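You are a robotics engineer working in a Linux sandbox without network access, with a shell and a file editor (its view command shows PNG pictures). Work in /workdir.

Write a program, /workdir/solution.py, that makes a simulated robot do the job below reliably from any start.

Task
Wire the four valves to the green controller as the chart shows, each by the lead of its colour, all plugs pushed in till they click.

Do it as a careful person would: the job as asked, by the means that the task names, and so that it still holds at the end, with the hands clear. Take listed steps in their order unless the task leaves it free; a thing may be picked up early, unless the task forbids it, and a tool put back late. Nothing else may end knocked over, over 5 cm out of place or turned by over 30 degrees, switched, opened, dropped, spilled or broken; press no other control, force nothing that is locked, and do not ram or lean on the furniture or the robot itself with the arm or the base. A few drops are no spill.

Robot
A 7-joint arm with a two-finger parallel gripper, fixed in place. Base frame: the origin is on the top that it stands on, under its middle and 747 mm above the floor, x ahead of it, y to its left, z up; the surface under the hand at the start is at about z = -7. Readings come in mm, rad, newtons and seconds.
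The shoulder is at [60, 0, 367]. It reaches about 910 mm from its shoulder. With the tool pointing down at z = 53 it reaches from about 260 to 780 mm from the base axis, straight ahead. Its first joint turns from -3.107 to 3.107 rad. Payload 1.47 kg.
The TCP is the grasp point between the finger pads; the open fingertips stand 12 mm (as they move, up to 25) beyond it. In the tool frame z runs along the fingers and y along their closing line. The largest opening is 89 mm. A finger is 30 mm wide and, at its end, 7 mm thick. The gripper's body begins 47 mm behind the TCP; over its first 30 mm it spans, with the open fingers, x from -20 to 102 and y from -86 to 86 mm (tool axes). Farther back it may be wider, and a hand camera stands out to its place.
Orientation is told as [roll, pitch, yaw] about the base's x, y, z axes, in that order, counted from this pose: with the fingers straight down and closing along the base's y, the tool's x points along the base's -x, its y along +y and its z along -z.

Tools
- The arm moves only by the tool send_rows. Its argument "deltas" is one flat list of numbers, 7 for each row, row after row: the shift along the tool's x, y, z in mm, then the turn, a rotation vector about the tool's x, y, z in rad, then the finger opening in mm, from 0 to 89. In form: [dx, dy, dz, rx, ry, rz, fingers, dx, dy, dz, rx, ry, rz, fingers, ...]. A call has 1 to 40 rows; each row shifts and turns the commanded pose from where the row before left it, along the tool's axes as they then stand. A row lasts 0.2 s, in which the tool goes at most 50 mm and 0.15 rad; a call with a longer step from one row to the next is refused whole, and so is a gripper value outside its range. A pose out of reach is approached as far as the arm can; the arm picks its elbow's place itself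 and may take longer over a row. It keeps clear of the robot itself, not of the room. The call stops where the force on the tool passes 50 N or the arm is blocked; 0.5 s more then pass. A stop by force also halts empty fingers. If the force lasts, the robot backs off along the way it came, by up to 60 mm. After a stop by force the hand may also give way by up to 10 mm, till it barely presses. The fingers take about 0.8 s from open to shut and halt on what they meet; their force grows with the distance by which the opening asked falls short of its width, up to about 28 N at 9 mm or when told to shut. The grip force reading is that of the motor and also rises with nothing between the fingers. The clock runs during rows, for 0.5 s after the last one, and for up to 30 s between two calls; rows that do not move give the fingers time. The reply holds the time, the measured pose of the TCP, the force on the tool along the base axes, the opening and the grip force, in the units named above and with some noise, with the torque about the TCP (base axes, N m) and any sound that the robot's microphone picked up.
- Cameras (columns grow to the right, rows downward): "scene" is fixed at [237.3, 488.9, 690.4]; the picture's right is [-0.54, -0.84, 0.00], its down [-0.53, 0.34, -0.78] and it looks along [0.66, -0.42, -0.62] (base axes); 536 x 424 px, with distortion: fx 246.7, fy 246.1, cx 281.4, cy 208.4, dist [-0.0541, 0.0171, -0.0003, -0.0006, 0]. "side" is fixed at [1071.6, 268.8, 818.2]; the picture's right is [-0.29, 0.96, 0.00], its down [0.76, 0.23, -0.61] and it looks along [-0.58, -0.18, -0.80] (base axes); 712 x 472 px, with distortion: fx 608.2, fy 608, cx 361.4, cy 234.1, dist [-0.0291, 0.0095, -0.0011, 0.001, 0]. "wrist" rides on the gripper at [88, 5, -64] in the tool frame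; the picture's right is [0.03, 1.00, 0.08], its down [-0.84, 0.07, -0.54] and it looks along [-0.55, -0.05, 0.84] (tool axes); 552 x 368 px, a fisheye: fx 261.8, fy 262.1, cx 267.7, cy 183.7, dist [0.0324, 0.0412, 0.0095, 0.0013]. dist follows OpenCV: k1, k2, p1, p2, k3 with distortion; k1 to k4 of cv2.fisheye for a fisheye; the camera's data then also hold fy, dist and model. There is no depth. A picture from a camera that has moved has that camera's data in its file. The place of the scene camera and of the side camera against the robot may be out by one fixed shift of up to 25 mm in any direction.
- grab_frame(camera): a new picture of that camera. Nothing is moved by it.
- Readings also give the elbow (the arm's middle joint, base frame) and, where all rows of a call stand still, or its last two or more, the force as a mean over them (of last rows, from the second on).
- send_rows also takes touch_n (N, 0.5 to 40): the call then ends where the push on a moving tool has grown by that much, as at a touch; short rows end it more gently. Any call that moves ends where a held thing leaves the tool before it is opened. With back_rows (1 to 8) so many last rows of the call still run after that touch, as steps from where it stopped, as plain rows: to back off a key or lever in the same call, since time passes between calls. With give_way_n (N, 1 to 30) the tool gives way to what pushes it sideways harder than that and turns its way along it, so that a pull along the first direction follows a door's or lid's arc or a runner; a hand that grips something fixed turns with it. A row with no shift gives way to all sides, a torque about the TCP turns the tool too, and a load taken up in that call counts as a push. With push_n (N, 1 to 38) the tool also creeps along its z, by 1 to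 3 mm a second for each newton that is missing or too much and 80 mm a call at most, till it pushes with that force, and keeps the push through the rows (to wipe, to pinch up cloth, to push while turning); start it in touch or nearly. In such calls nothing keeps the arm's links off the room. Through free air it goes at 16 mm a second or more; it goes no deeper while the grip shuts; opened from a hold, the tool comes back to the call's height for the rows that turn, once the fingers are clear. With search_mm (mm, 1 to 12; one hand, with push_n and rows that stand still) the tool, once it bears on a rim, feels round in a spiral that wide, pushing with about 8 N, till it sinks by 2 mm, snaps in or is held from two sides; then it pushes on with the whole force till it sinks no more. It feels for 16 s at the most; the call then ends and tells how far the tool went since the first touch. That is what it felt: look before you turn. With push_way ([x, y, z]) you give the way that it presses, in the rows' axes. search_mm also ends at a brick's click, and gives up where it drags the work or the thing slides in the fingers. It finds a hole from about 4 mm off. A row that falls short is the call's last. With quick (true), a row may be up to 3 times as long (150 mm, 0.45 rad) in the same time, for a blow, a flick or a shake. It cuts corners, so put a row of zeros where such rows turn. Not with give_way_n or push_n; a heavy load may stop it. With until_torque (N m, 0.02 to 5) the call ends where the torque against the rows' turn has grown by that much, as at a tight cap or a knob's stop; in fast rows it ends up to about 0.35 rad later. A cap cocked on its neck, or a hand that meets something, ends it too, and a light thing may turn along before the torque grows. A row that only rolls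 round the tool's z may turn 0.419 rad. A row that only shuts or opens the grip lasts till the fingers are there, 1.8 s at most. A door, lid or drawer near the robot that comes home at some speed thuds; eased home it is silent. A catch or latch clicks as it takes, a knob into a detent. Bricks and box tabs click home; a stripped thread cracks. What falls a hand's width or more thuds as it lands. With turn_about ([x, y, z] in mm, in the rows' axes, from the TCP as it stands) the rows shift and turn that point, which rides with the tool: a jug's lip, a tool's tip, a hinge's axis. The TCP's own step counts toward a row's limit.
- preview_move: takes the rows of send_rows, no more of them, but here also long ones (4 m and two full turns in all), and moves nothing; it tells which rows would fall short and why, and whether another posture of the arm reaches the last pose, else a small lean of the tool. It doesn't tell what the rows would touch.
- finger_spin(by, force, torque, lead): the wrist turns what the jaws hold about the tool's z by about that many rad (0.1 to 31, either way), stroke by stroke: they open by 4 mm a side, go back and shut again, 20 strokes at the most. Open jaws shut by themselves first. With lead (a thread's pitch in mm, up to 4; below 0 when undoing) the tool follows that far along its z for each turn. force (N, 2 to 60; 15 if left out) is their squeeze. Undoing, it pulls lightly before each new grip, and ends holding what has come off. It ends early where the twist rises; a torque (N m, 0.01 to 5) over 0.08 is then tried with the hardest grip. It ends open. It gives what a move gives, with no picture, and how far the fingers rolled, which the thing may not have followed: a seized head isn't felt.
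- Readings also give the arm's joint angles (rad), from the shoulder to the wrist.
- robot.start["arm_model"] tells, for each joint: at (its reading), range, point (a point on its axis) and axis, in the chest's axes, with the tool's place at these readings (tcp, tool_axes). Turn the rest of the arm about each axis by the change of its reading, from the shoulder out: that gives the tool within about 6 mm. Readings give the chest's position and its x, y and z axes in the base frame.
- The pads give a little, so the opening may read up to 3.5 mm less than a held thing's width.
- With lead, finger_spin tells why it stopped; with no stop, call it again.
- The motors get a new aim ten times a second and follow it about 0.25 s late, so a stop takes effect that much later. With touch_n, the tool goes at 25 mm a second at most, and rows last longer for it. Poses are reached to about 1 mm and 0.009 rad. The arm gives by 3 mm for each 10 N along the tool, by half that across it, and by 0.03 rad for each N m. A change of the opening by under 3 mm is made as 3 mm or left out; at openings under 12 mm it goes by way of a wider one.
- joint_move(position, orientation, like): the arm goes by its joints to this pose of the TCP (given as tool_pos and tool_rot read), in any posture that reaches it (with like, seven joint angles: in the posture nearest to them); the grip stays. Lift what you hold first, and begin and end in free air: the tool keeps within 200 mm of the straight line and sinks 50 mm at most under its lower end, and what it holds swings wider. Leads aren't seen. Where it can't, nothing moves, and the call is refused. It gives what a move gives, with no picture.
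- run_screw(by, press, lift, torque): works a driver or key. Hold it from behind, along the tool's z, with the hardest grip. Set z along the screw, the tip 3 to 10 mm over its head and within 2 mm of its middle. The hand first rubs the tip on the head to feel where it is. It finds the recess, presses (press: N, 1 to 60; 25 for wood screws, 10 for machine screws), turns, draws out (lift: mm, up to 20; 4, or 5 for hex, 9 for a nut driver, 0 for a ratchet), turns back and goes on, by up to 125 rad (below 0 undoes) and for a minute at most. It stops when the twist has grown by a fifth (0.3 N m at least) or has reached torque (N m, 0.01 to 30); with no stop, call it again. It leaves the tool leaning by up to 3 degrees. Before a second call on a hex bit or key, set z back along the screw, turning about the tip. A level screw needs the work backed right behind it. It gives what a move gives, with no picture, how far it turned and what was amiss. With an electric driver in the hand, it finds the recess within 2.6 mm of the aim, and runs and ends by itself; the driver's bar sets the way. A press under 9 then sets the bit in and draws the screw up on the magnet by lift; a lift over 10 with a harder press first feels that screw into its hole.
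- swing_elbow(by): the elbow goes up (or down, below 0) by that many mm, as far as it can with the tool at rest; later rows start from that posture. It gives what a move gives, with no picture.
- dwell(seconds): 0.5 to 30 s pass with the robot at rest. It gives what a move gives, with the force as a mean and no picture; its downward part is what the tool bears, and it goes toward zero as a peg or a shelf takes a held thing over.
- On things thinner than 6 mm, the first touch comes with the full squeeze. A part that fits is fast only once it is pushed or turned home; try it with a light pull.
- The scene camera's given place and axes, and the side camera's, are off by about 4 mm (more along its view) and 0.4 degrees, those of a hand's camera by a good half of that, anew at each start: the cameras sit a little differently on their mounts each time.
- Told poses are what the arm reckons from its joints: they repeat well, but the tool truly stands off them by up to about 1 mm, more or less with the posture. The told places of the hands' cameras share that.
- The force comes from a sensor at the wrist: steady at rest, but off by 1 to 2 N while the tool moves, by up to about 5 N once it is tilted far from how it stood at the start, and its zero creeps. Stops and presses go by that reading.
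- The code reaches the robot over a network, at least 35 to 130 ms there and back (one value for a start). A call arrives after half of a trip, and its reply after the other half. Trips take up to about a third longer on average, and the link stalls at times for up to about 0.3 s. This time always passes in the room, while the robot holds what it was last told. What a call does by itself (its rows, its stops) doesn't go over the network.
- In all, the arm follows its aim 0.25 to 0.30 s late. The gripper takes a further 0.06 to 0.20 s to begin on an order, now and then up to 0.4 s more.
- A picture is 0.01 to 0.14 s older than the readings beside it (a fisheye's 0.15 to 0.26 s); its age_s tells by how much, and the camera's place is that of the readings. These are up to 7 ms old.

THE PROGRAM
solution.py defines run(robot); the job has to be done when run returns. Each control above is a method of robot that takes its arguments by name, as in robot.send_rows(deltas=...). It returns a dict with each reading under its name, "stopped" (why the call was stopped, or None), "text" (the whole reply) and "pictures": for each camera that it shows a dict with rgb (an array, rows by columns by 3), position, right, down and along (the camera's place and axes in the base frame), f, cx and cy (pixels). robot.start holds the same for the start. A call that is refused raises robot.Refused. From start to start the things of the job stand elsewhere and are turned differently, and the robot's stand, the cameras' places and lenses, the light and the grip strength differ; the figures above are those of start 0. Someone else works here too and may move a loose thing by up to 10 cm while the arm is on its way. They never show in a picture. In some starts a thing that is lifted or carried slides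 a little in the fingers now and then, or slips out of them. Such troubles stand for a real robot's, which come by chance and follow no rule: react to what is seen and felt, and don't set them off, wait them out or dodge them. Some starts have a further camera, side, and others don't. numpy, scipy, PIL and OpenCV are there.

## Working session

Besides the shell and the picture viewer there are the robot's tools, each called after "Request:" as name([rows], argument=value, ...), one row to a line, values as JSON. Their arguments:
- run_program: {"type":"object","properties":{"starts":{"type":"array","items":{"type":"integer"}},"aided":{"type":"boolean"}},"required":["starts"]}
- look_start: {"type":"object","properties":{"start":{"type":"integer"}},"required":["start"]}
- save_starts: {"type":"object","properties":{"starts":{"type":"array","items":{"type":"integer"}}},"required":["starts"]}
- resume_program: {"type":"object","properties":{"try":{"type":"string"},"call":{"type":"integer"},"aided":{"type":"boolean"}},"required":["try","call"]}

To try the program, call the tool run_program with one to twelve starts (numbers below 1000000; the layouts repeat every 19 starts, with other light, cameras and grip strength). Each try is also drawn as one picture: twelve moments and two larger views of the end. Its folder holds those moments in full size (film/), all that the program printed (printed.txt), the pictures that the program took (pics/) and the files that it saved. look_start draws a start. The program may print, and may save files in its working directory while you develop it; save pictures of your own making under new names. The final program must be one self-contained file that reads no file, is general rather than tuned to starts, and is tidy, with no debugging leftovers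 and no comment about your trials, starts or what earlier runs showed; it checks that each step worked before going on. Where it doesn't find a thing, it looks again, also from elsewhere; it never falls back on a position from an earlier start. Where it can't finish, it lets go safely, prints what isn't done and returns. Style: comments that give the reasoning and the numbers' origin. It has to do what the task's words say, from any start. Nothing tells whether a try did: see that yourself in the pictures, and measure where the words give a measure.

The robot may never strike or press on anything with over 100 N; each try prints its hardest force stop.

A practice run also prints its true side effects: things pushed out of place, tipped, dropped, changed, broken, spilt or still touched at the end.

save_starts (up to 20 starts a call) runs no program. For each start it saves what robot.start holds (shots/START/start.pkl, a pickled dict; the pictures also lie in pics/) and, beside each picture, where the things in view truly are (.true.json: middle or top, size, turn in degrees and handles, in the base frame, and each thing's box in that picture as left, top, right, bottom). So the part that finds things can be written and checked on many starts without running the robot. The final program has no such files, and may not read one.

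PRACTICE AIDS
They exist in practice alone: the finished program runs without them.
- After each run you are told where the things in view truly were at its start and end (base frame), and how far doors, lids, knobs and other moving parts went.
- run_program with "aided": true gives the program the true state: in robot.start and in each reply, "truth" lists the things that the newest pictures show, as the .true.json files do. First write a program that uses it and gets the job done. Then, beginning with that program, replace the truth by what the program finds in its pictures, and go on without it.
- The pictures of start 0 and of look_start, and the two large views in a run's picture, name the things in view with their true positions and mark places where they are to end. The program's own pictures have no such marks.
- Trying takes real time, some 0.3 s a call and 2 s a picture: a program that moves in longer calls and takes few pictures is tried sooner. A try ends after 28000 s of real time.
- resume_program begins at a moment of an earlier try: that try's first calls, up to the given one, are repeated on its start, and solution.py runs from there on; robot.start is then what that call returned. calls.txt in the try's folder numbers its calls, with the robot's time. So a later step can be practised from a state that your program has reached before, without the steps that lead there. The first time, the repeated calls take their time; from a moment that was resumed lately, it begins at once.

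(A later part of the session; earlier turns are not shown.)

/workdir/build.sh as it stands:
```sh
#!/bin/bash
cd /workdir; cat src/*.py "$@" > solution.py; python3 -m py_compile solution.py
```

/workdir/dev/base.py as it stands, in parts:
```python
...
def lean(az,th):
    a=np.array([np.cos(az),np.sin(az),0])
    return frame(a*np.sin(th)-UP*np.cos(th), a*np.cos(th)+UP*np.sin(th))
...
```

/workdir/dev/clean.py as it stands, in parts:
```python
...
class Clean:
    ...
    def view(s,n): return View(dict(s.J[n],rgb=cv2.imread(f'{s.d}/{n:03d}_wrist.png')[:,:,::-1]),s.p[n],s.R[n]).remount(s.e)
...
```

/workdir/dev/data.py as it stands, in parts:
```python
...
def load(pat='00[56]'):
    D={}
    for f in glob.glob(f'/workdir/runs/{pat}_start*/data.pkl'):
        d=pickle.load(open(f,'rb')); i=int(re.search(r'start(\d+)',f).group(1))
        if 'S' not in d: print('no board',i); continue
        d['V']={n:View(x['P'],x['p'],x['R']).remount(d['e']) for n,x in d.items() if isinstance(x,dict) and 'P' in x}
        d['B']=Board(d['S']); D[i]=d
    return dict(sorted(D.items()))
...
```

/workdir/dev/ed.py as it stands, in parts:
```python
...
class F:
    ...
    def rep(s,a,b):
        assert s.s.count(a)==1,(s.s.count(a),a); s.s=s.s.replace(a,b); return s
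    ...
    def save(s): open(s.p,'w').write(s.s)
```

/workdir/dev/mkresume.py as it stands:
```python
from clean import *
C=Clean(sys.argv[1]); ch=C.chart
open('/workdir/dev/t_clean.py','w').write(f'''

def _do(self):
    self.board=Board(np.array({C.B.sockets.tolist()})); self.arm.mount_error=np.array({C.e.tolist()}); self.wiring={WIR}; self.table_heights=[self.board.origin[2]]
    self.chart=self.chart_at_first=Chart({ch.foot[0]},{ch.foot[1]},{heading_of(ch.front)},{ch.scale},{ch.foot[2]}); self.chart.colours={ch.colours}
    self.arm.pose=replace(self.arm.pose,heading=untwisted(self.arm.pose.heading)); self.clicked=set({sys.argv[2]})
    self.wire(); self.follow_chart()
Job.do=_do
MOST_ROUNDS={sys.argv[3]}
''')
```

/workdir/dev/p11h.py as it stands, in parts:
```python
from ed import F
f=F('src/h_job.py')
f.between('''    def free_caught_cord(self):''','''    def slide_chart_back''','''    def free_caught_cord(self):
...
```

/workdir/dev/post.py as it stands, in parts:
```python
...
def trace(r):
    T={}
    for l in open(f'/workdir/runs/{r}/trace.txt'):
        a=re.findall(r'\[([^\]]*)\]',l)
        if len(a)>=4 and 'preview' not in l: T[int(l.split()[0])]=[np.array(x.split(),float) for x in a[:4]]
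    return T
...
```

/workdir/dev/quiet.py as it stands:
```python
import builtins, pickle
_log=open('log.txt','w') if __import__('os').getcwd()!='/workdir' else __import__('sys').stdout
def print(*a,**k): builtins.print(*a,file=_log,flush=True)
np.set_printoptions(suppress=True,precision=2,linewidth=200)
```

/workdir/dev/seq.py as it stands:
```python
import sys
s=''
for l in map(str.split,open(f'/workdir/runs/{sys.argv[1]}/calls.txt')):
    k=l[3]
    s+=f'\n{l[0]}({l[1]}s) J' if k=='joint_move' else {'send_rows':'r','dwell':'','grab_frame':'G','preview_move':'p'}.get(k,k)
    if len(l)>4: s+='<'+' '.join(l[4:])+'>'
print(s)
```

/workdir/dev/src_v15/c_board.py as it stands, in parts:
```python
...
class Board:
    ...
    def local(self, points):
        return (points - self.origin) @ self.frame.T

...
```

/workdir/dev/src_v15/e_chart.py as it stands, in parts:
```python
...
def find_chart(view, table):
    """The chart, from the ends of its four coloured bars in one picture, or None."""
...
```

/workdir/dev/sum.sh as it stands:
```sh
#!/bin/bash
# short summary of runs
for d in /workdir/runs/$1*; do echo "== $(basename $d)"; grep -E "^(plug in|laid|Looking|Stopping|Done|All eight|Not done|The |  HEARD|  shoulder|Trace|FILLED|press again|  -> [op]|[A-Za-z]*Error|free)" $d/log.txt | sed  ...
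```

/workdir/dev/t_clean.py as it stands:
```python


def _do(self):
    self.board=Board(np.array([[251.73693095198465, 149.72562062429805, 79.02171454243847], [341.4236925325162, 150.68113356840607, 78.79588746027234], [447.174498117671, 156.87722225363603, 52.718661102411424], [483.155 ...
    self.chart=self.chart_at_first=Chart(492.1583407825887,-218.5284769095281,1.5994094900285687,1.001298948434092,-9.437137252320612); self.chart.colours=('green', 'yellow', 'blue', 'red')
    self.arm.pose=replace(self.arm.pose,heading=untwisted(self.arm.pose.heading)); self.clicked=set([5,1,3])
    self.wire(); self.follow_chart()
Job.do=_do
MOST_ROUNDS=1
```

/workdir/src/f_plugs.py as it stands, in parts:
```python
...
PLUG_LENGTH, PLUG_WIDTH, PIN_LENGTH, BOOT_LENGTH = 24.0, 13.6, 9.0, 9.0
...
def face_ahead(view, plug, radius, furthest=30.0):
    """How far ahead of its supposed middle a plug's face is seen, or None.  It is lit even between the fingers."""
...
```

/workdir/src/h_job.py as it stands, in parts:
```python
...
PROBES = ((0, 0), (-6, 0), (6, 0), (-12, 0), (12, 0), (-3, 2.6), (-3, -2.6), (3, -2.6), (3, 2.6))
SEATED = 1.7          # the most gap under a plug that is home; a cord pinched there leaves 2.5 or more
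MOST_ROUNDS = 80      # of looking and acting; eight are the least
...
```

```bash
cd /workdir; grep -h -o '"name": "wiring chart"[^}]*' shots/{64,83,102,121,140}/pics/*.true.json | cut -c1-140 | sort | uniq -c | head -3; python3 - <<'E'
import glob,json
seen=set()
for k in (64,83,102,121,140):
    for f in glob.glob(f'/workdir/shots/{k}/pics/*.true.json'):
        J=json.load(open(f)); J=J if isinstance(J,list) else J.get('things',J)
        seen|={(tuple(t['centre']),t['yaw']) for t in J if 'chart' in t['name']}
print(seen)
E
cd dev; python3 - <<'E'
from ed import F
F('src/h_job.py').rep("SEATED = 1.7          # the most gap under a plug that is home; a cord pinched there leaves 2.5 or more","SEATED = 1.5          # the gap under a plug is seen to 1 mm; a cord that is pinched there keeps it at about 3").save()
E
cd ..; ./build.sh dev/quiet.py dev/debug.py
```

```text
      6 "name": "wiring chart", "centre": [406.0, -272.0, 125.0], "size": [404.0, 185.0, 255.0], "yaw": -177.0, "tilt": 0, "foot_top_z": [-2.0, 253.
{((406.0, -272.0, 125.0), -177.0)}
```

Request:
run_program(starts=[37009], aided=true)

```text
start 37009: the program ran to its end; ended at 1166 s after 669 calls; force stops 0; side effects: none; picture: runs/064_start37009/film.png
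truly, at the start (base frame, mm): red lead middle [568.0, 3.0, -6.0]; red plug middle [832.0, -40.0, -2.0], turned -113.0 degrees; red plug middle [308.0, 43.0, -2.0], turned 151.0 degrees; blue lead middle [581.0, -176.0, -7.0]; blue plug middle [834.0, -87.0, -2.0], turned -66.0 degrees; blue plug middle [318.0, -127.0, -2.0], turned -117.0 degrees; yellow lead middle [423.0, 19.0, -7.0]; yellow plug middle [694.0, 49.0, -2.0], turned -81.0 degrees; yellow plug middle [163.0, 59.0, -2.0], turned 84.0 degrees; green lead middle [477.0, -50.0, -7.0]; green plug middle [746.0, -83.0, -2.0], turned -111.0 degrees; green plug middle [202.0, -47.0, -2.0], turned -106.0 degrees; wiring chart middle [496.0, -314.0, 116.0], turned -178.0 degrees
truly, at the end (base frame, mm): red lead middle [459.0, 66.0, 95.0]; red plug middle [555.0, 158.0, 61.0], turned -90.0 degrees; red plug middle [342.0, 150.0, 87.0], turned 158.0 degrees; blue lead middle [643.0, 61.0, 106.0]; blue plug middle [751.0, 155.0, 87.0], turned -88.0 degrees; blue plug middle [519.0, 157.0, 61.0], turned 90.0 degrees; yellow lead middle [361.0, 65.0, 103.0]; yellow plug middle [483.0, 157.0, 61.0], turned -85.0 degrees; yellow plug middle [252.0, 149.0, 87.0], turned 93.0 degrees; green lead middle [536.0, 63.0, 98.0]; green plug middle [661.0, 154.0, 87.0], turned -135.0 degrees; green plug middle [447.0, 157.0, 61.0], turned 91.0 degrees; wiring chart middle [496.0, -314.0, 116.0], turned -178.0 degrees
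```

```bash
cd /workdir; ./build.sh; dev/sum.sh 063; grep GAP runs/063_start37009/log.txt | tr '\n' ' '; echo; grep -n "stopped" runs/063_start37009/trace.txt | grep -v "as much as was asked" | cut -c1-400
```

```text
== 063*

grep: /workdir/runs/063*/log.txt: No such file or directory
grep: runs/063_start37009/log.txt: No such file or directory
grep: runs/063_start37009/trace.txt: No such file or directory
```

```bash
cd /workdir; dev/sum.sh 064; grep GAP runs/064_start37009/log.txt | tr '\n' ' '; echo; python3 - <<'E'
import re,numpy as np
rows=[]
for l in open('/workdir/runs/064_start37009/trace.txt'):
    m=re.match(r'(\d+) (\S+) \[(.*?)\] \[(.*?)\] F \[(.*?)\] w (\S+) q \[(.*?)\] (.*)',l)
    if m:
        F=np.array(m[5].split(),float); q=np.array(m[7].split(),float)
        if np.linalg.norm(F)>4 and float(m[3].split()[2])>140 or np.linalg.norm(F)>24 or q[3]>2.95 or (np.linalg.norm(F)>9 and float(m[3].split()[2])<60): rows.append(l[:150])
print(len(rows)); print('\n'.join(r.strip() for r in rows[::max(1,len(rows)//22)]))
E
python3 dev/seq.py 064_start37009
```

```text
== 064_start37009
+r5|+r1|lay|+y3|lay|+y0|part way|free: caught True call 336|shoulder|+g2|+g6|lay|+b4|+b7|F|Done|
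GAP 5 0.25 True True GAP 1 -1.0 True True GAP 3 -0.25 True True GAP 0 -0.75 False True GAP 2 0.0 True True GAP 6 -0.25 True True GAP 4 -0.25 True True GAP 7 -0.25 True True 
21
330 591.9 [251.5 170.8 112.5] [ 91. -34.] F [-1.01 -0.31 25.63] w 14.9 q [-1.59 -0.2   2.58  2.6  -0.29  0.89 -0.37] None
331 593.1 [251.4 171.  111.2] [ 90. -34.] F [-1.18 -0.47 27.64] w 14.9 q [-1.59 -0.2   2.58  2.6  -0.29  0.89 -0.37] None
332 594.3 [251.5 170.9 110. ] [ 90. -34.] F [-1.29 -0.68 28.87] w 14.9 q [-1.59 -0.21  2.58  2.6  -0.28  0.88 -0.37] None
338 603.5 [250.9 148.2 142.3] [91. -0.] F [ 0.58 -0.44 -0.01] w 20.8 q [-1.87  0.47  2.34  3.01 -0.65  0.58 -0.49] None
339 605.1 [250.9 148.2 142.3] [91. -0.] F [ 0.54 -0.31  0.06] w 5.6 q [-1.87  0.47  2.34  3.01 -0.65  0.58 -0.49] None
340 606.3 [251.7 148.8 140.5] [91. -0.] F [ 0.24 -0.28  0.69] w 5.6 q [-1.86  0.45  2.33  3.   -0.65  0.56 -0.49] None
341 607.5 [251.6 150.5 139.4] [91. -0.] F [0.19 0.01 0.58] w 5.6 q [-1.85  0.44  2.33  3.   -0.64  0.56 -0.48] None
342 608.7 [251.6 148.8 137.4] [91. -0.] F [ 0.3  -0.02  0.34] w 5.6 q [-1.85  0.43  2.32  3.   -0.65  0.55 -0.49] None
343 609.9 [251.7 150.3 136.3] [91. -0.] F [ 0.28 -0.05  0.18] w 5.6 q [-1.84  0.42  2.32  3.   -0.65  0.53 -0.48] None
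344 611.1 [251.5 148.9 134.3] [91. -0.] F [ 0.03 -0.2   0.07] w 5.6 q [-1.84  0.41  2.31  3.01 -0.65  0.52 -0.49] None
345 612.3 [251.7 150.4 133.7] [91. -0.] F [-0.06 -0.46  1.52] w 5.3 q [-1.84  0.41  2.31  3.   -0.65  0.52 -0.48] None
346 613.5 [251.9 150.2 133.5] [91. -0.] F [-0.38 -0.36  5.8 ] w 5.3 q [-1.86  0.4   2.34  3.01 -0.62  0.51 -0.5 ] None
347 614.8 [252.2 150.1 133.4] [91. -0.] F [-1.15 -0.92  9.36] w 5.3 q [-1.86  0.4   2.34  3.01 -0.62  0.51 -0.5 ] None
348 616.0 [252.4 149.9 133.4] [91. -0.] F [-1.82 -1.   14.21] w 5.3 q [-1.89  0.39  2.38  3.01 -0.59  0.49 -0.53] None
349 617.2 [252.1 150.2 133.3] [91. -0.] F [-1.28 -1.49 16.79] w 5.3 q [-1.89  0.39  2.38  3.01 -0.59  0.49 -0.52] None
350 618.4 [252.2 150.  133. ] [91. -0.] F [-1.87 -1.21 22.02] w 5.3 q [-1.89  0.39  2.38  3.01 -0.59  0.49 -0.52] None
351 619.6 [251.5 149.4 130.2] [91. -0.] F [-0.1  -0.77 17.18] w 5.3 q [-1.9   0.37  2.37  3.02 -0.6   0.47 -0.52] None heard: snap
352 620.8 [251.7 149.2 129.1] [91. -0.] F [-0.46 -1.08 17.17] w 5.3 q [-1.89  0.37  2.37  3.02 -0.6   0.46 -0.52] None
353 622.0 [249.4 147.5 129.5] [91. -0.] F [ 1.25 -0.1   3.33] w 5.6 q [-1.9   0.38  2.37  3.02 -0.61  0.47 -0.52] None
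354 623.2 [248.4 147.6 130. ] [91. -0.] F [ 2.2   0.58 -1.54] w 5.9 q [-1.93  0.38  2.41  3.03 -0.58  0.47 -0.53] None
355 624.8 [248.1 147.4 130.6] [91. -0.] F [ 0.55  0.2  -0.28] w 20.8 q [-1.93  0.38  2.41  3.03 -0.58  0.48 -0.53] None
r
2(6.6s) JGrGrGrGrGrGrGrGrGr
30(43.7s) JrGrGrGrGrGrprrGrrrrrrrGpprrrrrGrrrrrrrrrrrrrrrrGrrr
91(154.0s) JrGrGrGrGrGrprrGrrrrrrrGpprrrrrGrrrrrrrrrrrrrGrrr
149(256.2s) JrGrGrGrGrGrprrGrrrrrrrrrrrrr
184(325.5s) JrGrGrGrGrGrprrGrrrrrrrGpprrrrrGrrrrrrrrrrrrrrrGrrr
244(433.5s) JrGrGrGrGrGrprrGrrrrrrrrrrrrr
279(499.7s) JrGrGrGrGrGrprrGrrrrrrrGpprrrrrGrrrrrrrrrrrrrrrrrrrrrrrrrrrrrrrrrrrrrrGrrr
362(639.8s) JrGrGrGrGrGrprrGrrrrrrrGpprrrrrGrrrrrrrrrrrrrrGrrr
421(747.7s) JrGrGrGrGrGrprrGrrrrrrrGpprrrrrGrrrrrrrrrrrrrrrrrrrrrGrrr
487(859.8s) JrGrGrGrGrGrprrGrrrrrrrrrrrrr
522(924.8s) JrGrGrGrGrGrprrGrrrrrrrGpprrrrrGrrrrrrrrrrrrrGrrr
580(1030.7s) JrGrGrGrGrGrprrGrrrrrrrGpppppprrrrrGrrrrrrrrrrrrrrrrrrrrrrrGrrrrGrGrGrGrr
666(1162.8s) JrG
```

```bash
cd /workdir/dev; python3 mkresume.py 061_start37009 "[5,1]" 2; cd ..; ./build.sh dev/quiet.py dev/debug.py dev/t_clean.py; cd dev; python3 - <<'E'
from clean import *
C=Clean('061_start37009'); B=C.B
for n in C.N:
    if 150<n<262: print(n,B.local(C.p[n]).round().astype(int).tolist(),round(C.lean[n]),end=' | ')
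E
```

```text
158 [-165, 23, 147] -33 | 174 [-166, 22, 121] -33 | 182 [25, -142, 249] -50 | 186 [-115, -147, 258] 25 | 189 [-175, -296, 258] 25 | 192 [196, -292, 258] 25 | 195 [125, -147, 258] 25 | 202 [153, -150, 85] 0 | 221 [25, -142, 249] -50 | 225 [-115, -146, 257] 25 | 228 [-174, -297, 259] 25 | 231 [195, -292, 256] 25 | 234 [125, -147, 257] 25 | 239 [-34, -204, 258] 35 | 242 [-113, -295, 258] 35 | 245 [171, -285, 259] 35 | 248 [70, -196, 257] 35 | 255 [-217, 25, 213] -30 | 258 [-147, 26, 212] -30 | 261 [-27, 26, 211] -30 | 
```

Request:
resume_program(try="061_start37009", call=181)

```text
start 37009: the program ran to its end; ended at 502 s after 99 calls; force stops 0; side effects: none; picture: runs/065_start37009/film.png
truly, at the start (base frame, mm): red lead middle [568.0, 3.0, -6.0]; red plug middle [832.0, -40.0, -2.0], turned -113.0 degrees; red plug middle [308.0, 43.0, -2.0], turned 151.0 degrees; blue lead middle [581.0, -176.0, -7.0]; blue plug middle [834.0, -87.0, -2.0], turned -66.0 degrees; blue plug middle [318.0, -127.0, -2.0], turned -117.0 degrees; yellow lead middle [423.0, 19.0, -7.0]; yellow plug middle [694.0, 49.0, -2.0], turned -81.0 degrees; yellow plug middle [163.0, 59.0, -2.0], turned 84.0 degrees; green lead middle [477.0, -50.0, -7.0]; green plug middle [746.0, -83.0, -2.0], turned -111.0 degrees; green plug middle [202.0, -47.0, -2.0], turned -106.0 degrees; wiring chart middle [496.0, -314.0, 116.0], turned -178.0 degrees
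truly, at the end (base frame, mm): red lead middle [458.0, 67.0, 95.0]; red plug middle [555.0, 158.0, 61.0], turned -91.0 degrees; red plug middle [342.0, 151.0, 87.0], turned 156.0 degrees; blue lead middle [581.0, -176.0, -7.0]; blue plug middle [834.0, -87.0, -2.0], turned -66.0 degrees; blue plug middle [318.0, -127.0, -2.0], turned -117.0 degrees; yellow lead middle [460.0, 8.0, 45.0]; yellow plug middle [483.0, 157.0, 61.0], turned -87.0 degrees; yellow plug middle [269.0, -16.0, -2.0], turned -101.0 degrees; green lead middle [477.0, -50.0, -7.0]; green plug middle [746.0, -83.0, -2.0], turned -115.0 degrees; green plug middle [202.0, -47.0, -2.0], turned -106.0 degrees; wiring chart middle [496.0, -314.0, 116.0], turned -178.0 degrees
```

```bash
cd /workdir; ./build.sh; R=$(ls runs | tail -1); echo $R; dev/sum.sh $R; grep loose runs/$R/log.txt; grep -n "stopped" runs/$R/trace.txt | grep -v "as much as was asked" | cut -c1-400
```

```text
065_start37009
== 065_start37009
+y3|lay|Not done: these leads are not plugged in at both ends: yellow, green,|Traceback (most recent call last):|KeyError: 1|
  loose {'r': [], 'y': [(754, -17, -2, 3), (228, 54, -2, -174)], 'g': [(741, -81, -2, -25), (207, -48, -2, 165)], 'b': [(323, -128, -1, 154), (830, -88, -2, 26)]}
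  loose {'r': [], 'y': [(217, 55, -2, 169)], 'g': [(742, -81, -2, -24), (206, -48, -2, 165)], 'b': [(323, -129, -2, 154), (830, -88, -2, 25)]}
```

```bash
cd /workdir; cat > solution.py <<'E'
def run(robot):
    print(robot.start['stopped'], robot.start['tool_pos'], robot.start['ft_force'])
E
```

```text
(no output)
```

Request:
resume_program(try="061_start37009", call=690)

```text
start 37009: the program ran to its end; ended at 1204 s after 0 calls; force stops 0; side effects: none; picture: runs/066_start37009/film.png
truly, at the start (base frame, mm): red lead middle [568.0, 3.0, -6.0]; red plug middle [832.0, -40.0, -2.0], turned -113.0 degrees; red plug middle [308.0, 43.0, -2.0], turned 151.0 degrees; blue lead middle [581.0, -176.0, -7.0]; blue plug middle [834.0, -87.0, -2.0], turned -66.0 degrees; blue plug middle [318.0, -127.0, -2.0], turned -117.0 degrees; yellow lead middle [423.0, 19.0, -7.0]; yellow plug middle [694.0, 49.0, -2.0], turned -81.0 degrees; yellow plug middle [163.0, 59.0, -2.0], turned 84.0 degrees; green lead middle [477.0, -50.0, -7.0]; green plug middle [746.0, -83.0, -2.0], turned -111.0 degrees; green plug middle [202.0, -47.0, -2.0], turned -106.0 degrees; wiring chart middle [496.0, -314.0, 116.0], turned -178.0 degrees
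truly, at the end (base frame, mm): red lead middle [460.0, 76.0, 76.0]; red plug middle [555.0, 158.0, 61.0], turned -91.0 degrees; red plug middle [342.0, 151.0, 87.0], turned 156.0 degrees; blue lead middle [636.0, 23.0, 14.0]; blue plug middle [841.0, 104.0, -2.0], turned 178.0 degrees; blue plug middle [509.0, 165.0, 60.0], turned 143.0 degrees; yellow lead middle [358.0, 68.0, 96.0]; yellow plug middle [483.0, 157.0, 61.0], turned -84.0 degrees; yellow plug middle [251.0, 149.0, 87.0], turned 94.0 degrees; green lead middle [535.0, 69.0, 83.0]; green plug middle [661.0, 154.0, 87.0], turned -132.0 degrees; green plug middle [447.0, 157.0, 61.0], turned 90.0 degrees
None [610.2, 177.6, 203.6] [0.2, 0.0, 0.3]
```

```bash
cd /workdir; ./build.sh; diff dev/solution_v14.py solution.py | grep '^>' | cut -c3-; awk 'length>120' solution.py; grep -n -i -E "open\(|pickle|truth|import os|start [0-9]" solution.py; python3 -m pyflakes solution.py 2>&1 | head -3; md5sum solution.py; rm -rf dev/src_v16; cp -r src dev/src_v16; cp solution.py dev/solution_v16.py; python3 -c "
print([next(n for n in range(b,b+19) if n%19==l) for b,l in zip(range(41000,60000,1000),(1,2,3,4,5,6,10,14,15,16,18,7))])"
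```

```text
def face_ahead(view, plug, radius, furthest=30.0):
    ahead = np.arange(-6.0, furthest, 0.25)
SEATED = 1.5          # the gap under a plug is seen to 1 mm; a cord that is pinched there keeps it at about 3
        self.gaps = {}          # by socket, how far its plug was last seen to stand above it
        if not arm.feel(goal.shifted((PIN_LENGTH + 2) * UP), touch=SNAG):
            return False
    def settle(self, index, seat, home):
        """Let go of a plug that stands in its socket, press it home if it is not, and look for a gap under it."""
        arm, scale = self.arm, self.board.scale
        if not home:
            home = any(self.press_by_shoulder(index, seat.heading) for _ in range(2))
            arm.feel(seat, touch=SNAG)   # from there the camera sees the plug's foot nearly level
        plug = Plug(self.colour_of(index), self.board.sockets[index] + PLUG_LENGTH / 2 * UP, -UP)
        # The search ends just below the socket, since the stations' glossy digits mirror the plug's colour.
        face = face_ahead(arm.look(), plug, PLUG_WIDTH * scale / 2, furthest=PLUG_LENGTH / 2 + 3)
        self.gaps[index] = 0.0 if face is None else PLUG_LENGTH / 2 - face
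        return home

    def unplug(self, index, seat):
        """Take the plug as it was held before and draw it out; False if it sits too fast for the pads."""
        arm = self.arm
        if arm.feel(seat.shifted(min(self.gaps[index], PIN_LENGTH) * UP), touch=SNAG):
            arm.fingers(0)
            lifted = arm.feel(seat.shifted(25 * UP), touch=GRIP_HOLDS - 4, step=1)   # the stop comes 4 N late
            if (lifted or "pop" in arm.heard) and arm.width > PLUG_WIDTH * self.board.scale - 2:
                return True
        arm.fingers(RELEASED)
        return False

    def finish_plug(self, index, seat, home):
        """See a plug home and draw the hand away.  One may click even with a cord pinched under it.  Then it is taken
        out, and its pin sweeps the cord off the socket: first towards the leads, else towards the labels."""
        arm, way_back = self.arm, self.way_back
        home = self.settle(index, seat, home)
        for outward in (-20, 20):
            if self.gaps[index] < SEATED or not way_back or not self.unplug(index, seat):
                break
            print(f"Once more: the {self.colour_of(index)} plug stood {self.gaps[index]:.1f} mm above its socket.")
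            self.way_back = way_back
            low = seat.shifted((PIN_LENGTH * self.board.scale + 1.5) * UP)
            arm.go(low, low.shifted(outward * self.board.outward), low, touch=SNAG, step=3)
            home = self.settle(index, seat, self.insert(index, seat))
        if home:
    def colour_of(self, index):
        return next(colour for colour, sockets in self.wiring.items() if index in sockets)

        for index in self.clicked:
            if self.gaps[index] >= SEATED:
                print(f"Not sure: a {self.colour_of(index)} plug seems to stand {self.gaps[index]:.1f} mm too high.")
python3.13: No module named pyflakes
4df741525046e1228684c2f3154ae7b2  solution.py
[41003, 42011, 43000, 44008, 45016, 46005, 47016, 48008, 49016, 50005, 51014, 52010]
```

Request:
run_program(starts=[41003,42011,43000,44008,45016,46005,47016,48008,49016,50005,51014,52010])

```text
start 41003: the program ran to its end; ended at 1509 s after 844 calls; force stops 0; side effects: none; picture: runs/067_start41003/film.png
truly, at the start (base frame, mm): red lead middle [437.0, 20.0, 1.0]; red plug middle [708.0, -1.0, 4.0], turned 170.0 degrees; red plug middle [173.0, 49.0, 4.0], turned -111.0 degrees; blue lead middle [563.0, -28.0, 0.0]; blue plug middle [831.0, -78.0, 4.0], turned 81.0 degrees; blue plug middle [290.0, -21.0, 4.0], turned 98.0 degrees; yellow lead middle [498.0, 58.0, 0.0]; yellow plug middle [765.0, 100.0, 4.0], turned -86.0 degrees; yellow plug middle [226.0, 36.0, 4.0], turned 89.0 degrees; green lead middle [439.0, -45.0, 1.0]; green plug middle [666.0, -49.0, 4.0], turned -167.0 degrees; green plug middle [188.0, -101.0, 4.0], turned -121.0 degrees; wiring chart middle [567.0, -197.0, 132.0], turned -173.0 degrees
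truly, at the end (base frame, mm): red lead middle [437.0, 87.0, 87.0]; red plug middle [534.0, 187.0, 64.0], turned -83.0 degrees; red plug middle [334.0, 161.0, 88.0], turned 109.0 degrees; blue lead middle [584.0, 106.0, 93.0]; blue plug middle [719.0, 201.0, 88.0], turned -109.0 degrees; blue plug middle [500.0, 183.0, 64.0], turned 72.0 degrees; yellow lead middle [366.0, 88.0, 88.0]; yellow plug middle [467.0, 179.0, 64.0], turned 138.0 degrees; yellow plug middle [250.0, 152.0, 88.0], turned -83.0 degrees; green lead middle [531.0, 84.0, 111.0]; green plug middle [634.0, 192.0, 88.0], turned -84.0 degrees; green plug middle [433.0, 176.0, 64.0], turned 100.0 degrees; wiring chart middle [567.0, -197.0, 132.0], turned -173.0 degrees
Looking again: the pin does not go into the socket.
Looking again: the hand did not get through (stopped in row 1: the held thing left the tool; the commanded pose is now the measured one).
All eight plugs have clicked and are seen in their sockets.

start 42011: the program ran to its end; ended at 1076 s after 604 calls; force stops 0; side effects: none; picture: runs/067_start42011/film.png
truly, at the start (base frame, mm): red lead middle [592.0, -98.0, -1.0]; red plug middle [863.0, -113.0, 4.0], turned 84.0 degrees; red plug middle [351.0, 5.0, 4.0], turned 141.0 degrees; blue lead middle [485.0, -151.0, -1.0]; blue plug middle [769.0, -157.0, 4.0], turned 87.0 degrees; blue plug middle [201.0, -140.0, 4.0], turned 87.0 degrees; yellow lead middle [429.0, -39.0, -1.0]; yellow plug middle [696.0, -29.0, 4.0], turned -83.0 degrees; yellow plug middle [157.0, -11.0, 4.0], turned 88.0 degrees; green lead middle [569.0, -105.0, 0.0]; green plug middle [825.0, -145.0, 4.0], turned 130.0 degrees; green plug middle [310.0, -87.0, 4.0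], turned -126.0 degrees; wiring chart middle [594.0, -299.0, 122.0], turned 166.0 degrees
truly, at the end (base frame, mm): red lead middle [461.0, 20.0, 94.0]; red plug middle [561.0, 102.0, 64.0], turned -95.0 degrees; red plug middle [355.0, 112.0, 90.0], turned 150.0 degrees; blue lead middle [632.0, -1.0, 105.0]; blue plug middle [749.0, 83.0, 89.0], turned -101.0 degrees; blue plug middle [526.0, 104.0, 64.0], turned 86.0 degrees; yellow lead middle [389.0, 24.0, 95.0]; yellow plug middle [492.0, 107.0, 64.0], turned -95.0 degrees; yellow plug middle [268.0, 119.0, 90.0], turned 146.0 degrees; green lead middle [559.0, 8.0, 100.0]; green plug middle [663.0, 89.0, 90.0], turned -99.0 degrees; green plug middle [457.0, 110.0, 64.0], turned 91.0 degrees; wiring chart middle [594.0, -299.0, 122.0], turned 166.0 degrees
All eight plugs have clicked and are seen in their sockets.

start 43000: the program ran to its end; ended at 1142 s after 654 calls; force stops 0; side effects: none; picture: runs/067_start43000/film.png
truly, at the start (base frame, mm): red lead middle [557.0, -10.0, -2.0]; red plug middle [826.0, 23.0, 2.0], turned -82.0 degrees; red plug middle [289.0, -18.0, 2.0], turned -107.0 degrees; blue lead middle [518.0, -114.0, -2.0]; blue plug middle [787.0, -63.0, 2.0], turned -101.0 degrees; blue plug middle [250.0, -137.0, 2.0], turned -112.0 degrees; yellow lead middle [451.0, 43.0, -2.0]; yellow plug middle [708.0, 52.0, 2.0], turned -125.0 degrees; yellow plug middle [190.0, -30.0, 2.0], turned 119.0 degrees; green lead middle [523.0, -25.0, -2.0]; green plug middle [773.0, 37.0, 2.0], turned -92.0 degrees; green plug middle [287.0, -83.0, 2.0], turned -120.0 degrees
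truly, at the end (base frame, mm): red lead middle [415.0, 77.0, 97.0]; red plug middle [515.0, 182.0, 60.0], turned -84.0 degrees; red plug middle [319.0, 157.0, 84.0], turned 98.0 degrees; blue lead middle [606.0, 93.0, 97.0]; blue plug middle [696.0, 195.0, 84.0], turned -88.0 degrees; blue plug middle [482.0, 178.0, 60.0], turned 96.0 degrees; yellow lead middle [354.0, 75.0, 90.0]; yellow plug middle [449.0, 175.0, 60.0], turned -75.0 degrees; yellow plug middle [236.0, 149.0, 84.0], turned 114.0 degrees; green lead middle [515.0, 86.0, 85.0]; green plug middle [613.0, 187.0, 84.0], turned -110.0 degrees; green plug middle [416.0, 171.0, 60.0], turned 96.0 degrees; wiring chart middle [575.0, -293.0, 123.0], turned -178.0 degrees
All eight plugs have clicked and are seen in their sockets.

start 44008: the program ran to its end; ended at 1537 s after 891 calls; force stops 0; side effects: none; picture: runs/067_start44008/film.png
truly, at the start (base frame, mm): red lead middle [577.0, -72.0, -5.0]; red plug middle [852.0, -107.0, 0.0], turned -93.0 degrees; red plug middle [302.0, -46.0, 0.0], turned 14.0 degrees; blue lead middle [601.0, -129.0, -3.0]; blue plug middle [872.0, -146.0, 0.0], turned -83.0 degrees; blue plug middle [330.0, -87.0, 0.0], turned 98.0 degrees; yellow lead middle [482.0, -28.0, -5.0]; yellow plug middle [754.0, -32.0, 0.0], turned -75.0 degrees; yellow plug middle [215.0, 38.0, 0.0], turned -110.0 degrees; green lead middle [400.0, -16.0, -3.0]; green plug middle [624.0, -115.0, 0.0], turned 131.0 degrees; green plug middle [173.0, 23.0, 1.0], turned 133.0 degrees
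truly, at the end (base frame, mm): red lead middle [466.0, 49.0, 80.0]; red plug middle [556.0, 124.0, 63.0], turned -92.0 degrees; red plug middle [343.0, 129.0, 89.0], turned -144.0 degrees; blue lead middle [595.0, 47.0, 66.0]; blue plug middle [520.0, 125.0, 63.0], turned -20.0 degrees; blue plug middle [751.0, 109.0, 89.0], turned 110.0 degrees; yellow lead middle [384.0, 53.0, 76.0]; yellow plug middle [484.0, 127.0, 63.0], turned -93.0 degrees; yellow plug middle [253.0, 134.0, 89.0], turned 155.0 degrees; green lead middle [502.0, 54.0, 73.0]; green plug middle [661.0, 113.0, 89.0], turned -12.0 degrees; green plug middle [449.0, 129.0, 63.0], turned 65.0 degrees; wiring chart middle [464.0, -269.0, 126.0], turned -169.0 degrees
Looking again: the hand did not get through (stopped in row 3: the force on the tool changed by as much as was asked; the commanded pose now lies on the row's line, as far along as the tool got).
All eight plugs have clicked and are seen in their sockets.

start 45016: the program ran to its end; ended at 1210 s after 701 calls; force stops 0; side effects: none; picture: runs/067_start45016/film.png
truly, at the start (base frame, mm): red lead middle [421.0, -90.0, 6.0]; red plug middle [676.0, -112.0, 7.0], turned -85.0 degrees; red plug middle [196.0, 52.0, 7.0], turned 44.0 degrees; blue lead middle [412.0, -137.0, 3.0]; blue plug middle [678.0, -156.0, 7.0], turned 112.0 degrees; blue plug middle [172.0, -212.0, 7.0], turned 155.0 degrees; yellow lead middle [431.0, -83.0, 2.0]; yellow plug middle [664.0, -40.0, 7.0], turned 138.0 degrees; yellow plug middle [169.0, -44.0, 7.0], turned 91.0 degrees; green lead middle [533.0, -143.0, 2.0]; green plug middle [813.0, -102.0, 7.0], turned 99.0 degrees; green plug middle [253.0, -185.0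, 7.0], turned 98.0 degrees; wiring chart middle [430.0, -336.0, 139.0], turned 176.0 degrees
truly, at the end (base frame, mm): red lead middle [466.0, 39.0, 77.0]; red plug middle [555.0, 110.0, 66.0], turned 88.0 degrees; red plug middle [355.0, 114.0, 90.0], turned 15.0 degrees; blue lead middle [599.0, 29.0, 83.0]; blue plug middle [739.0, 99.0, 90.0], turned -90.0 degrees; blue plug middle [521.0, 112.0, 66.0], turned 88.0 degrees; yellow lead middle [385.0, 35.0, 75.0]; yellow plug middle [488.0, 113.0, 66.0], turned -93.0 degrees; yellow plug middle [270.0, 117.0, 90.0], turned 130.0 degrees; green lead middle [552.0, 26.0, 76.0]; green plug middle [654.0, 102.0, 90.0], turned 113.0 degrees; green plug middle [454.0, 115.0, 66.0], turned -112.0 degrees; wiring chart middle [430.0, -336.0, 139.0], turned 176.0 degrees
All eight plugs have clicked and are seen in their sockets.

start 46005: the program ran to its end; ended at 1332 s after 775 calls; force stops 0; side effects: none; picture: runs/067_start46005/film.png
truly, at the start (base frame, mm): red lead middle [581.0, -119.0, 1.0]; red plug middle [838.0, -127.0, 4.0], turned -157.0 degrees; red plug middle [346.0, 5.0, 3.0], turned 63.0 degrees; blue lead middle [379.0, -226.0, -1.0]; blue plug middle [645.0, -182.0, 3.0], turned 115.0 degrees; blue plug middle [107.0, -177.0, 3.0], turned 88.0 degrees; yellow lead middle [403.0, -45.0, -1.0]; yellow plug middle [648.0, -34.0, 4.0], turned -82.0 degrees; yellow plug middle [159.0, 62.0, 3.0], turned 57.0 degrees; green lead middle [543.0, -122.0, -1.0]; green plug middle [810.0, -179.0, 4.0], turned -110.0 degrees; green plug middle [274.0, -56.0, 3.0], turned 60.0 degrees
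truly, at the end (base frame, mm): red lead middle [485.0, 11.0, 88.0]; red plug middle [570.0, 87.0, 63.0], turned -98.0 degrees; red plug middle [371.0, 105.0, 87.0], turned -158.0 degrees; blue lead middle [618.0, -13.0, 101.0]; blue plug middle [751.0, 61.0, 87.0], turned -127.0 degrees; blue plug middle [536.0, 91.0, 62.0], turned 84.0 degrees; yellow lead middle [423.0, 23.0, 101.0]; yellow plug middle [503.0, 95.0, 62.0], turned -75.0 degrees; yellow plug middle [288.0, 115.0, 87.0], turned 151.0 degrees; green lead middle [558.0, -9.0, 89.0]; green plug middle [668.0, 71.0, 87.0], turned -76.0 degrees; green plug middle [470.0, 99.0, 62.0], turned 83.0 degrees; wiring chart middle [454.0, -354.0, 128.0], turned 180.0 degrees
All eight plugs have clicked and are seen in their sockets.

start 47016: the program ran to its end; ended at 1265 s after 691 calls; force stops 0; side effects: none; picture: runs/067_start47016/film.png
truly, at the start (base frame, mm): red lead middle [423.0, -52.0, -3.0]; red plug middle [692.0, -99.0, 0.0], turned 179.0 degrees; red plug middle [153.0, -5.0, 0.0], turned 78.0 degrees; blue lead middle [453.0, -170.0, -5.0]; blue plug middle [724.0, -242.0, 0.0], turned 91.0 degrees; blue plug middle [223.0, -27.0, 0.0], turned 17.0 degrees; yellow lead middle [523.0, -56.0, -4.0]; yellow plug middle [785.0, -109.0, 0.0], turned -89.0 degrees; yellow plug middle [263.0, -17.0, 0.0], turned 103.0 degrees; green lead middle [581.0, -78.0, -4.0]; green plug middle [861.0, -56.0, 0.0], turned 95.0 degrees; green plug middle [301.0, -95.0, 0.0], turned 86.0 degrees; wiring chart middle [469.0, -327.0, 125.0], turned 171.0 degrees
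truly, at the end (base frame, mm): red lead middle [422.0, 17.0, 58.0]; red plug middle [544.0, 81.0, 58.0], turned -96.0 degrees; red plug middle [345.0, 99.0, 83.0], turned 124.0 degrees; blue lead middle [643.0, -10.0, 75.0]; blue plug middle [725.0, 56.0, 83.0], turned 34.0 degrees; blue plug middle [510.0, 85.0, 58.0], turned 81.0 degrees; yellow lead middle [386.0, 22.0, 64.0]; yellow plug middle [477.0, 88.0, 58.0], turned -74.0 degrees; yellow plug middle [262.0, 108.0, 83.0], turned 80.0 degrees; green lead middle [553.0, 1.0, 79.0]; green plug middle [642.0, 66.0, 83.0], turned 87.0 degrees; green plug middle [444.0, 92.0, 58.0], turned -43.0 degrees; wiring chart middle [469.0, -327.0, 125.0], turned 171.0 degrees
All eight plugs have clicked and are seen in their sockets.

start 48008: the program ran to its end; ended at 1392 s after 792 calls; force stops 0; side effects: none; picture: runs/067_start48008/film.png
truly, at the start (base frame, mm): red lead middle [603.0, -20.0, -2.0]; red plug middle [849.0, -57.0, 2.0], turned 114.0 degrees; red plug middle [336.0, 11.0, 2.0], turned 82.0 degrees; blue lead middle [523.0, -140.0, -3.0]; blue plug middle [803.0, -122.0, 2.0], turned -94.0 degrees; blue plug middle [280.0, -235.0, 2.0], turned 151.0 degrees; yellow lead middle [488.0, -17.0, -2.0]; yellow plug middle [760.0, -13.0, 2.0], turned 114.0 degrees; yellow plug middle [224.0, -6.0, 2.0], turned -117.0 degrees; green lead middle [481.0, -72.0, 0.0]; green plug middle [735.0, -184.0, 2.0], turned 147.0 degrees; green plug middle [210.0, -71.0, 2.0], turned -144.0 degrees; wiring chart middle [600.0, -333.0, 118.0], turned -169.0 degrees
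truly, at the end (base frame, mm): red lead middle [441.0, 35.0, 85.0]; red plug middle [559.0, 106.0, 65.0], turned 132.0 degrees; red plug middle [345.0, 110.0, 91.0], turned -80.0 degrees; blue lead middle [615.0, 26.0, 63.0]; blue plug middle [753.0, 92.0, 91.0], turned -60.0 degrees; blue plug middle [523.0, 107.0, 65.0], turned 87.0 degrees; yellow lead middle [403.0, 42.0, 72.0]; yellow plug middle [487.0, 109.0, 65.0], turned -49.0 degrees; yellow plug middle [256.0, 114.0, 91.0], turned 88.0 degrees; green lead middle [535.0, 29.0, 68.0]; green plug middle [664.0, 96.0, 91.0], turned -144.0 degrees; green plug middle [451.0, 110.0, 65.0], turned 87.0 degrees; wiring chart middle [600.0, -333.0, 118.0], turned -169.0 degrees
Looking again: the fingers closed to 0.0 mm, which is not the red lead alone.
All eight plugs have clicked and are seen in their sockets.

start 49016: the program ran to its end; ended at 1248 s after 708 calls; force stops 0; side effects: none; picture: runs/067_start49016/film.png
truly, at the start (base frame, mm): red lead middle [580.0, -54.0, -4.0]; red plug middle [815.0, 50.0, -2.0], turned -38.0 degrees; red plug middle [346.0, -115.0, 0.0], turned 154.0 degrees; blue lead middle [434.0, -83.0, -6.0]; blue plug middle [711.0, -102.0, -2.0], turned -75.0 degrees; blue plug middle [196.0, -8.0, -2.0], turned 80.0 degrees; yellow lead middle [433.0, -37.0, -5.0]; yellow plug middle [701.0, 24.0, -2.0], turned -82.0 degrees; yellow plug middle [171.0, -35.0, -2.0], turned -125.0 degrees; green lead middle [531.0, -82.0, -6.0]; green plug middle [812.0, -78.0, -2.0], turned 102.0 degrees; green plug middle [270.0, -131.0, -2.0], turned -51.0 degrees; wiring chart middle [454.0, -283.0, 134.0], turned -170.0 degrees
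truly, at the end (base frame, mm): red lead middle [439.0, 51.0, 72.0]; red plug middle [546.0, 131.0, 59.0], turned -41.0 degrees; red plug middle [339.0, 122.0, 84.0], turned 50.0 degrees; blue lead middle [572.0, 63.0, 91.0]; blue plug middle [735.0, 130.0, 84.0], turned -114.0 degrees; blue plug middle [511.0, 131.0, 59.0], turned 72.0 degrees; yellow lead middle [360.0, 43.0, 66.0]; yellow plug middle [476.0, 129.0, 59.0], turned -151.0 degrees; yellow plug middle [252.0, 120.0, 84.0], turned 94.0 degrees; green lead middle [583.0, 51.0, 83.0]; green plug middle [648.0, 128.0, 84.0], turned 46.0 degrees; green plug middle [441.0, 129.0, 59.0], turned 47.0 degrees; wiring chart middle [454.0, -283.0, 134.0], turned -170.0 degrees
All eight plugs have clicked and are seen in their sockets.

start 50005: the program ran to its end; ended at 1214 s after 710 calls; force stops 0; side effects: none; picture: runs/067_start50005/film.png
truly, at the start (base frame, mm): red lead middle [568.0, 3.0, -6.0]; red plug middle [832.0, -40.0, -2.0], turned -113.0 degrees; red plug middle [308.0, 43.0, -2.0], turned 151.0 degrees; blue lead middle [581.0, -176.0, -7.0]; blue plug middle [834.0, -87.0, -2.0], turned -66.0 degrees; blue plug middle [318.0, -127.0, -2.0], turned -117.0 degrees; yellow lead middle [423.0, 19.0, -7.0]; yellow plug middle [694.0, 49.0, -2.0], turned -81.0 degrees; yellow plug middle [163.0, 59.0, -2.0], turned 84.0 degrees; green lead middle [477.0, -50.0, -7.0]; green plug middle [746.0, -83.0, -2.0], turned -111.0 degrees; green plug middle [202.0, -47.0, -2.0], turned -106.0 degrees
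truly, at the end (base frame, mm): red lead middle [458.0, 67.0, 93.0]; red plug middle [555.0, 158.0, 61.0], turned -88.0 degrees; red plug middle [342.0, 151.0, 87.0], turned 152.0 degrees; blue lead middle [644.0, 60.0, 105.0]; blue plug middle [751.0, 155.0, 87.0], turned -80.0 degrees; blue plug middle [519.0, 158.0, 61.0], turned 90.0 degrees; yellow lead middle [359.0, 65.0, 102.0]; yellow plug middle [483.0, 157.0, 61.0], turned -89.0 degrees; yellow plug middle [252.0, 150.0, 87.0], turned 107.0 degrees; green lead middle [536.0, 62.0, 96.0]; green plug middle [661.0, 154.0, 87.0], turned -135.0 degrees; green plug middle [447.0, 157.0, 61.0], turned 91.0 degrees; wiring chart middle [496.0, -314.0, 116.0], turned -178.0 degrees
All eight plugs have clicked and are seen in their sockets.

start 51014: the program ran to its end; ended at 1353 s after 770 calls; force stops 0; side effects: none; picture: runs/067_start51014/film.png
truly, at the start (base frame, mm): red lead middle [591.0, 68.0, -3.0]; red plug middle [852.0, 140.0, 1.0], turned 101.0 degrees; red plug middle [334.0, 56.0, 1.0], turned 80.0 degrees; blue lead middle [554.0, 14.0, -3.0]; blue plug middle [818.0, 115.0, 1.0], turned 115.0 degrees; blue plug middle [291.0, -54.0, 1.0], turned -118.0 degrees; yellow lead middle [439.0, 8.0, -3.0]; yellow plug middle [698.0, 31.0, 1.0], turned 131.0 degrees; yellow plug middle [208.0, -47.0, 1.0], turned 159.0 degrees; green lead middle [456.0, -121.0, -3.0]; green plug middle [711.0, -47.0, 1.0], turned -117.0 degrees; green plug middle [216.0, -123.0, 1.0], turned -146.0 degrees; wiring chart middle [582.0, -273.0, 124.0], turned -179.0 degrees
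truly, at the end (base frame, mm): red lead middle [435.0, 89.0, 101.0]; red plug middle [532.0, 193.0, 63.0], turned -98.0 degrees; red plug middle [323.0, 166.0, 89.0], turned 96.0 degrees; blue lead middle [616.0, 122.0, 59.0]; blue plug middle [724.0, 207.0, 89.0], turned -32.0 degrees; blue plug middle [496.0, 189.0, 63.0], turned 94.0 degrees; yellow lead middle [398.0, 127.0, 71.0]; yellow plug middle [461.0, 186.0, 63.0], turned -171.0 degrees; yellow plug middle [236.0, 157.0, 89.0], turned -134.0 degrees; green lead middle [543.0, 102.0, 77.0]; green plug middle [636.0, 198.0, 89.0], turned -82.0 degrees; green plug middle [426.0, 182.0, 63.0], turned 132.0 degrees; wiring chart middle [582.0, -273.0, 124.0], turned -179.0 degrees
All eight plugs have clicked and are seen in their sockets.

start 52010: the program ran to its end; ended at 1034 s after 593 calls; force stops 0; side effects: none; picture: runs/067_start52010/film.png
truly, at the start (base frame, mm): red lead middle [576.0, 48.0, 0.0]; red plug middle [848.0, 84.0, 4.0], turned 97.0 degrees; red plug middle [303.0, 11.0, 4.0], turned -89.0 degrees; blue lead middle [534.0, -94.0, 0.0]; blue plug middle [794.0, -8.0, 4.0], turned 128.0 degrees; blue plug middle [264.0, -113.0, 4.0], turned 80.0 degrees; yellow lead middle [443.0, 48.0, 2.0]; yellow plug middle [705.0, 100.0, 5.0], turned -93.0 degrees; yellow plug middle [202.0, -34.0, 4.0], turned -109.0 degrees; green lead middle [490.0, -31.0, 0.0]; green plug middle [737.0, 59.0, 4.0], turned 132.0 degrees; green plug middle [222.0, -55.0, 5.0], turned -80.0 degrees
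truly, at the end (base frame, mm): red lead middle [428.0, 89.0, 91.0]; red plug middle [514.0, 189.0, 63.0], turned -84.0 degrees; red plug middle [317.0, 163.0, 87.0], turned 141.0 degrees; blue lead middle [602.0, 101.0, 98.0]; blue plug middle [697.0, 204.0, 88.0], turned -125.0 degrees; blue plug middle [481.0, 185.0, 63.0], turned 115.0 degrees; yellow lead middle [376.0, 91.0, 83.0]; yellow plug middle [448.0, 181.0, 63.0], turned -83.0 degrees; yellow plug middle [233.0, 154.0, 87.0], turned 92.0 degrees; green lead middle [526.0, 93.0, 91.0]; green plug middle [613.0, 195.0, 87.0], turned -126.0 degrees; green plug middle [414.0, 178.0, 63.0], turned 97.0 degrees; wiring chart middle [406.0, -272.0, 125.0], turned -177.0 degrees
All eight plugs have clicked and are seen in their sockets.
```

```bash
cd /workdir; md5sum solution.py dev/solution_v16.py runs/067_start52010/solution.py; python3 - <<'E'
import glob,json
for s in (43000,44008,46005):
    seen=set()
    for f in glob.glob('/workdir/shots/*/pics/*.true.json'):
        k=f.split('/')[3]
        if k.isdigit() and int(k)%19==s%19:
            J=json.load(open(f)); J=J if isinstance(J,list) else J.get('things',J)
            seen|={(tuple(t['centre']),t['yaw']) for t in J if 'chart' in t['name']}
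    print(s,seen)
E
cd dev; timeout 550 python3 gap2.py 067 >/dev/null; python3 - <<'E'
from clean import *
import pickle
from collections import Counter
K=pickle.load(open('/tmp/gap067.pkl','rb'))
G=[face_ahead(v,P,PLUG_WIDTH*s/2,15.) for run,n,i,v,P,s,f in K]
print(len(G),sorted(Counter(99 if g is None else float(12-g) for g in G).items()))
E
```

```text
4df741525046e1228684c2f3154ae7b2  solution.py
4df741525046e1228684c2f3154ae7b2  dev/solution_v16.py
4df741525046e1228684c2f3154ae7b2  runs/067_start52010/solution.py
43000 {((575.0, -293.0, 123.0), -178.0)}
44008 {((461.0, -275.0, 126.0), -171.0)}
46005 set()
96 [(-1.25, 3), (-1.0, 3), (-0.75, 7), (-0.5, 14), (-0.25, 23), (0.0, 24), (0.25, 10), (0.5, 9), (0.75, 1), (1.25, 1), (99, 1)]
```

View /workdir/runs/067_start44008/film.png

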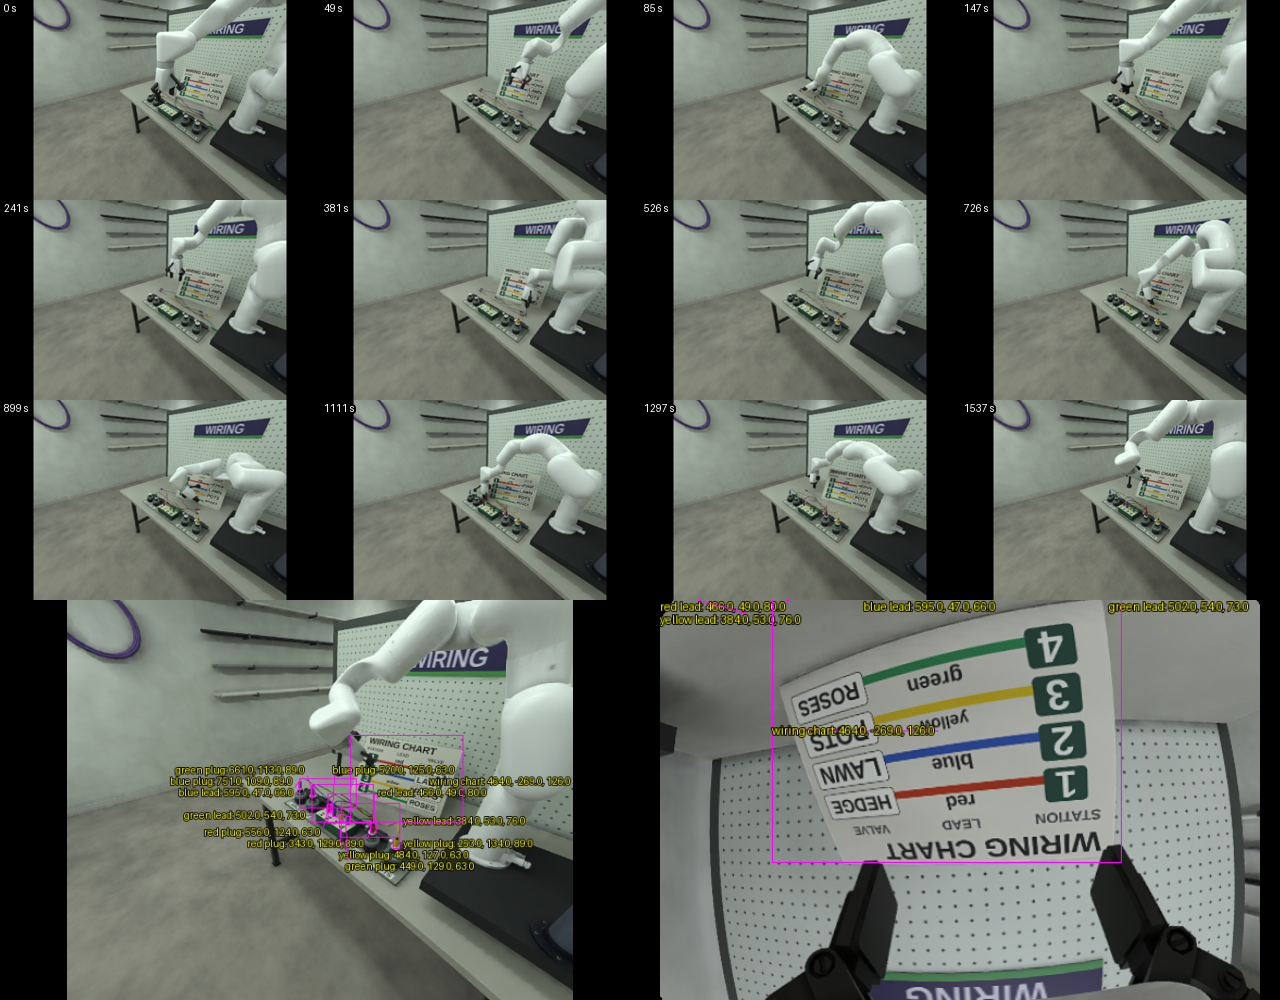

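```bash
cd /workdir/dev; python3 - <<'E'
from clean import *
C=Clean('067_start46005'); ch=find_chart(C.view(C.N[-1]),C.B.origin[2]); print('46005 chart moved',(ch.middle-C.chart.middle).round(1))
E
cd ..; md5sum solution.py; wc -l solution.py
```

```text
46005 chart moved [ 0.3 -0.1  0. ]
4df741525046e1228684c2f3154ae7b2  solution.py
1645 solution.py
```

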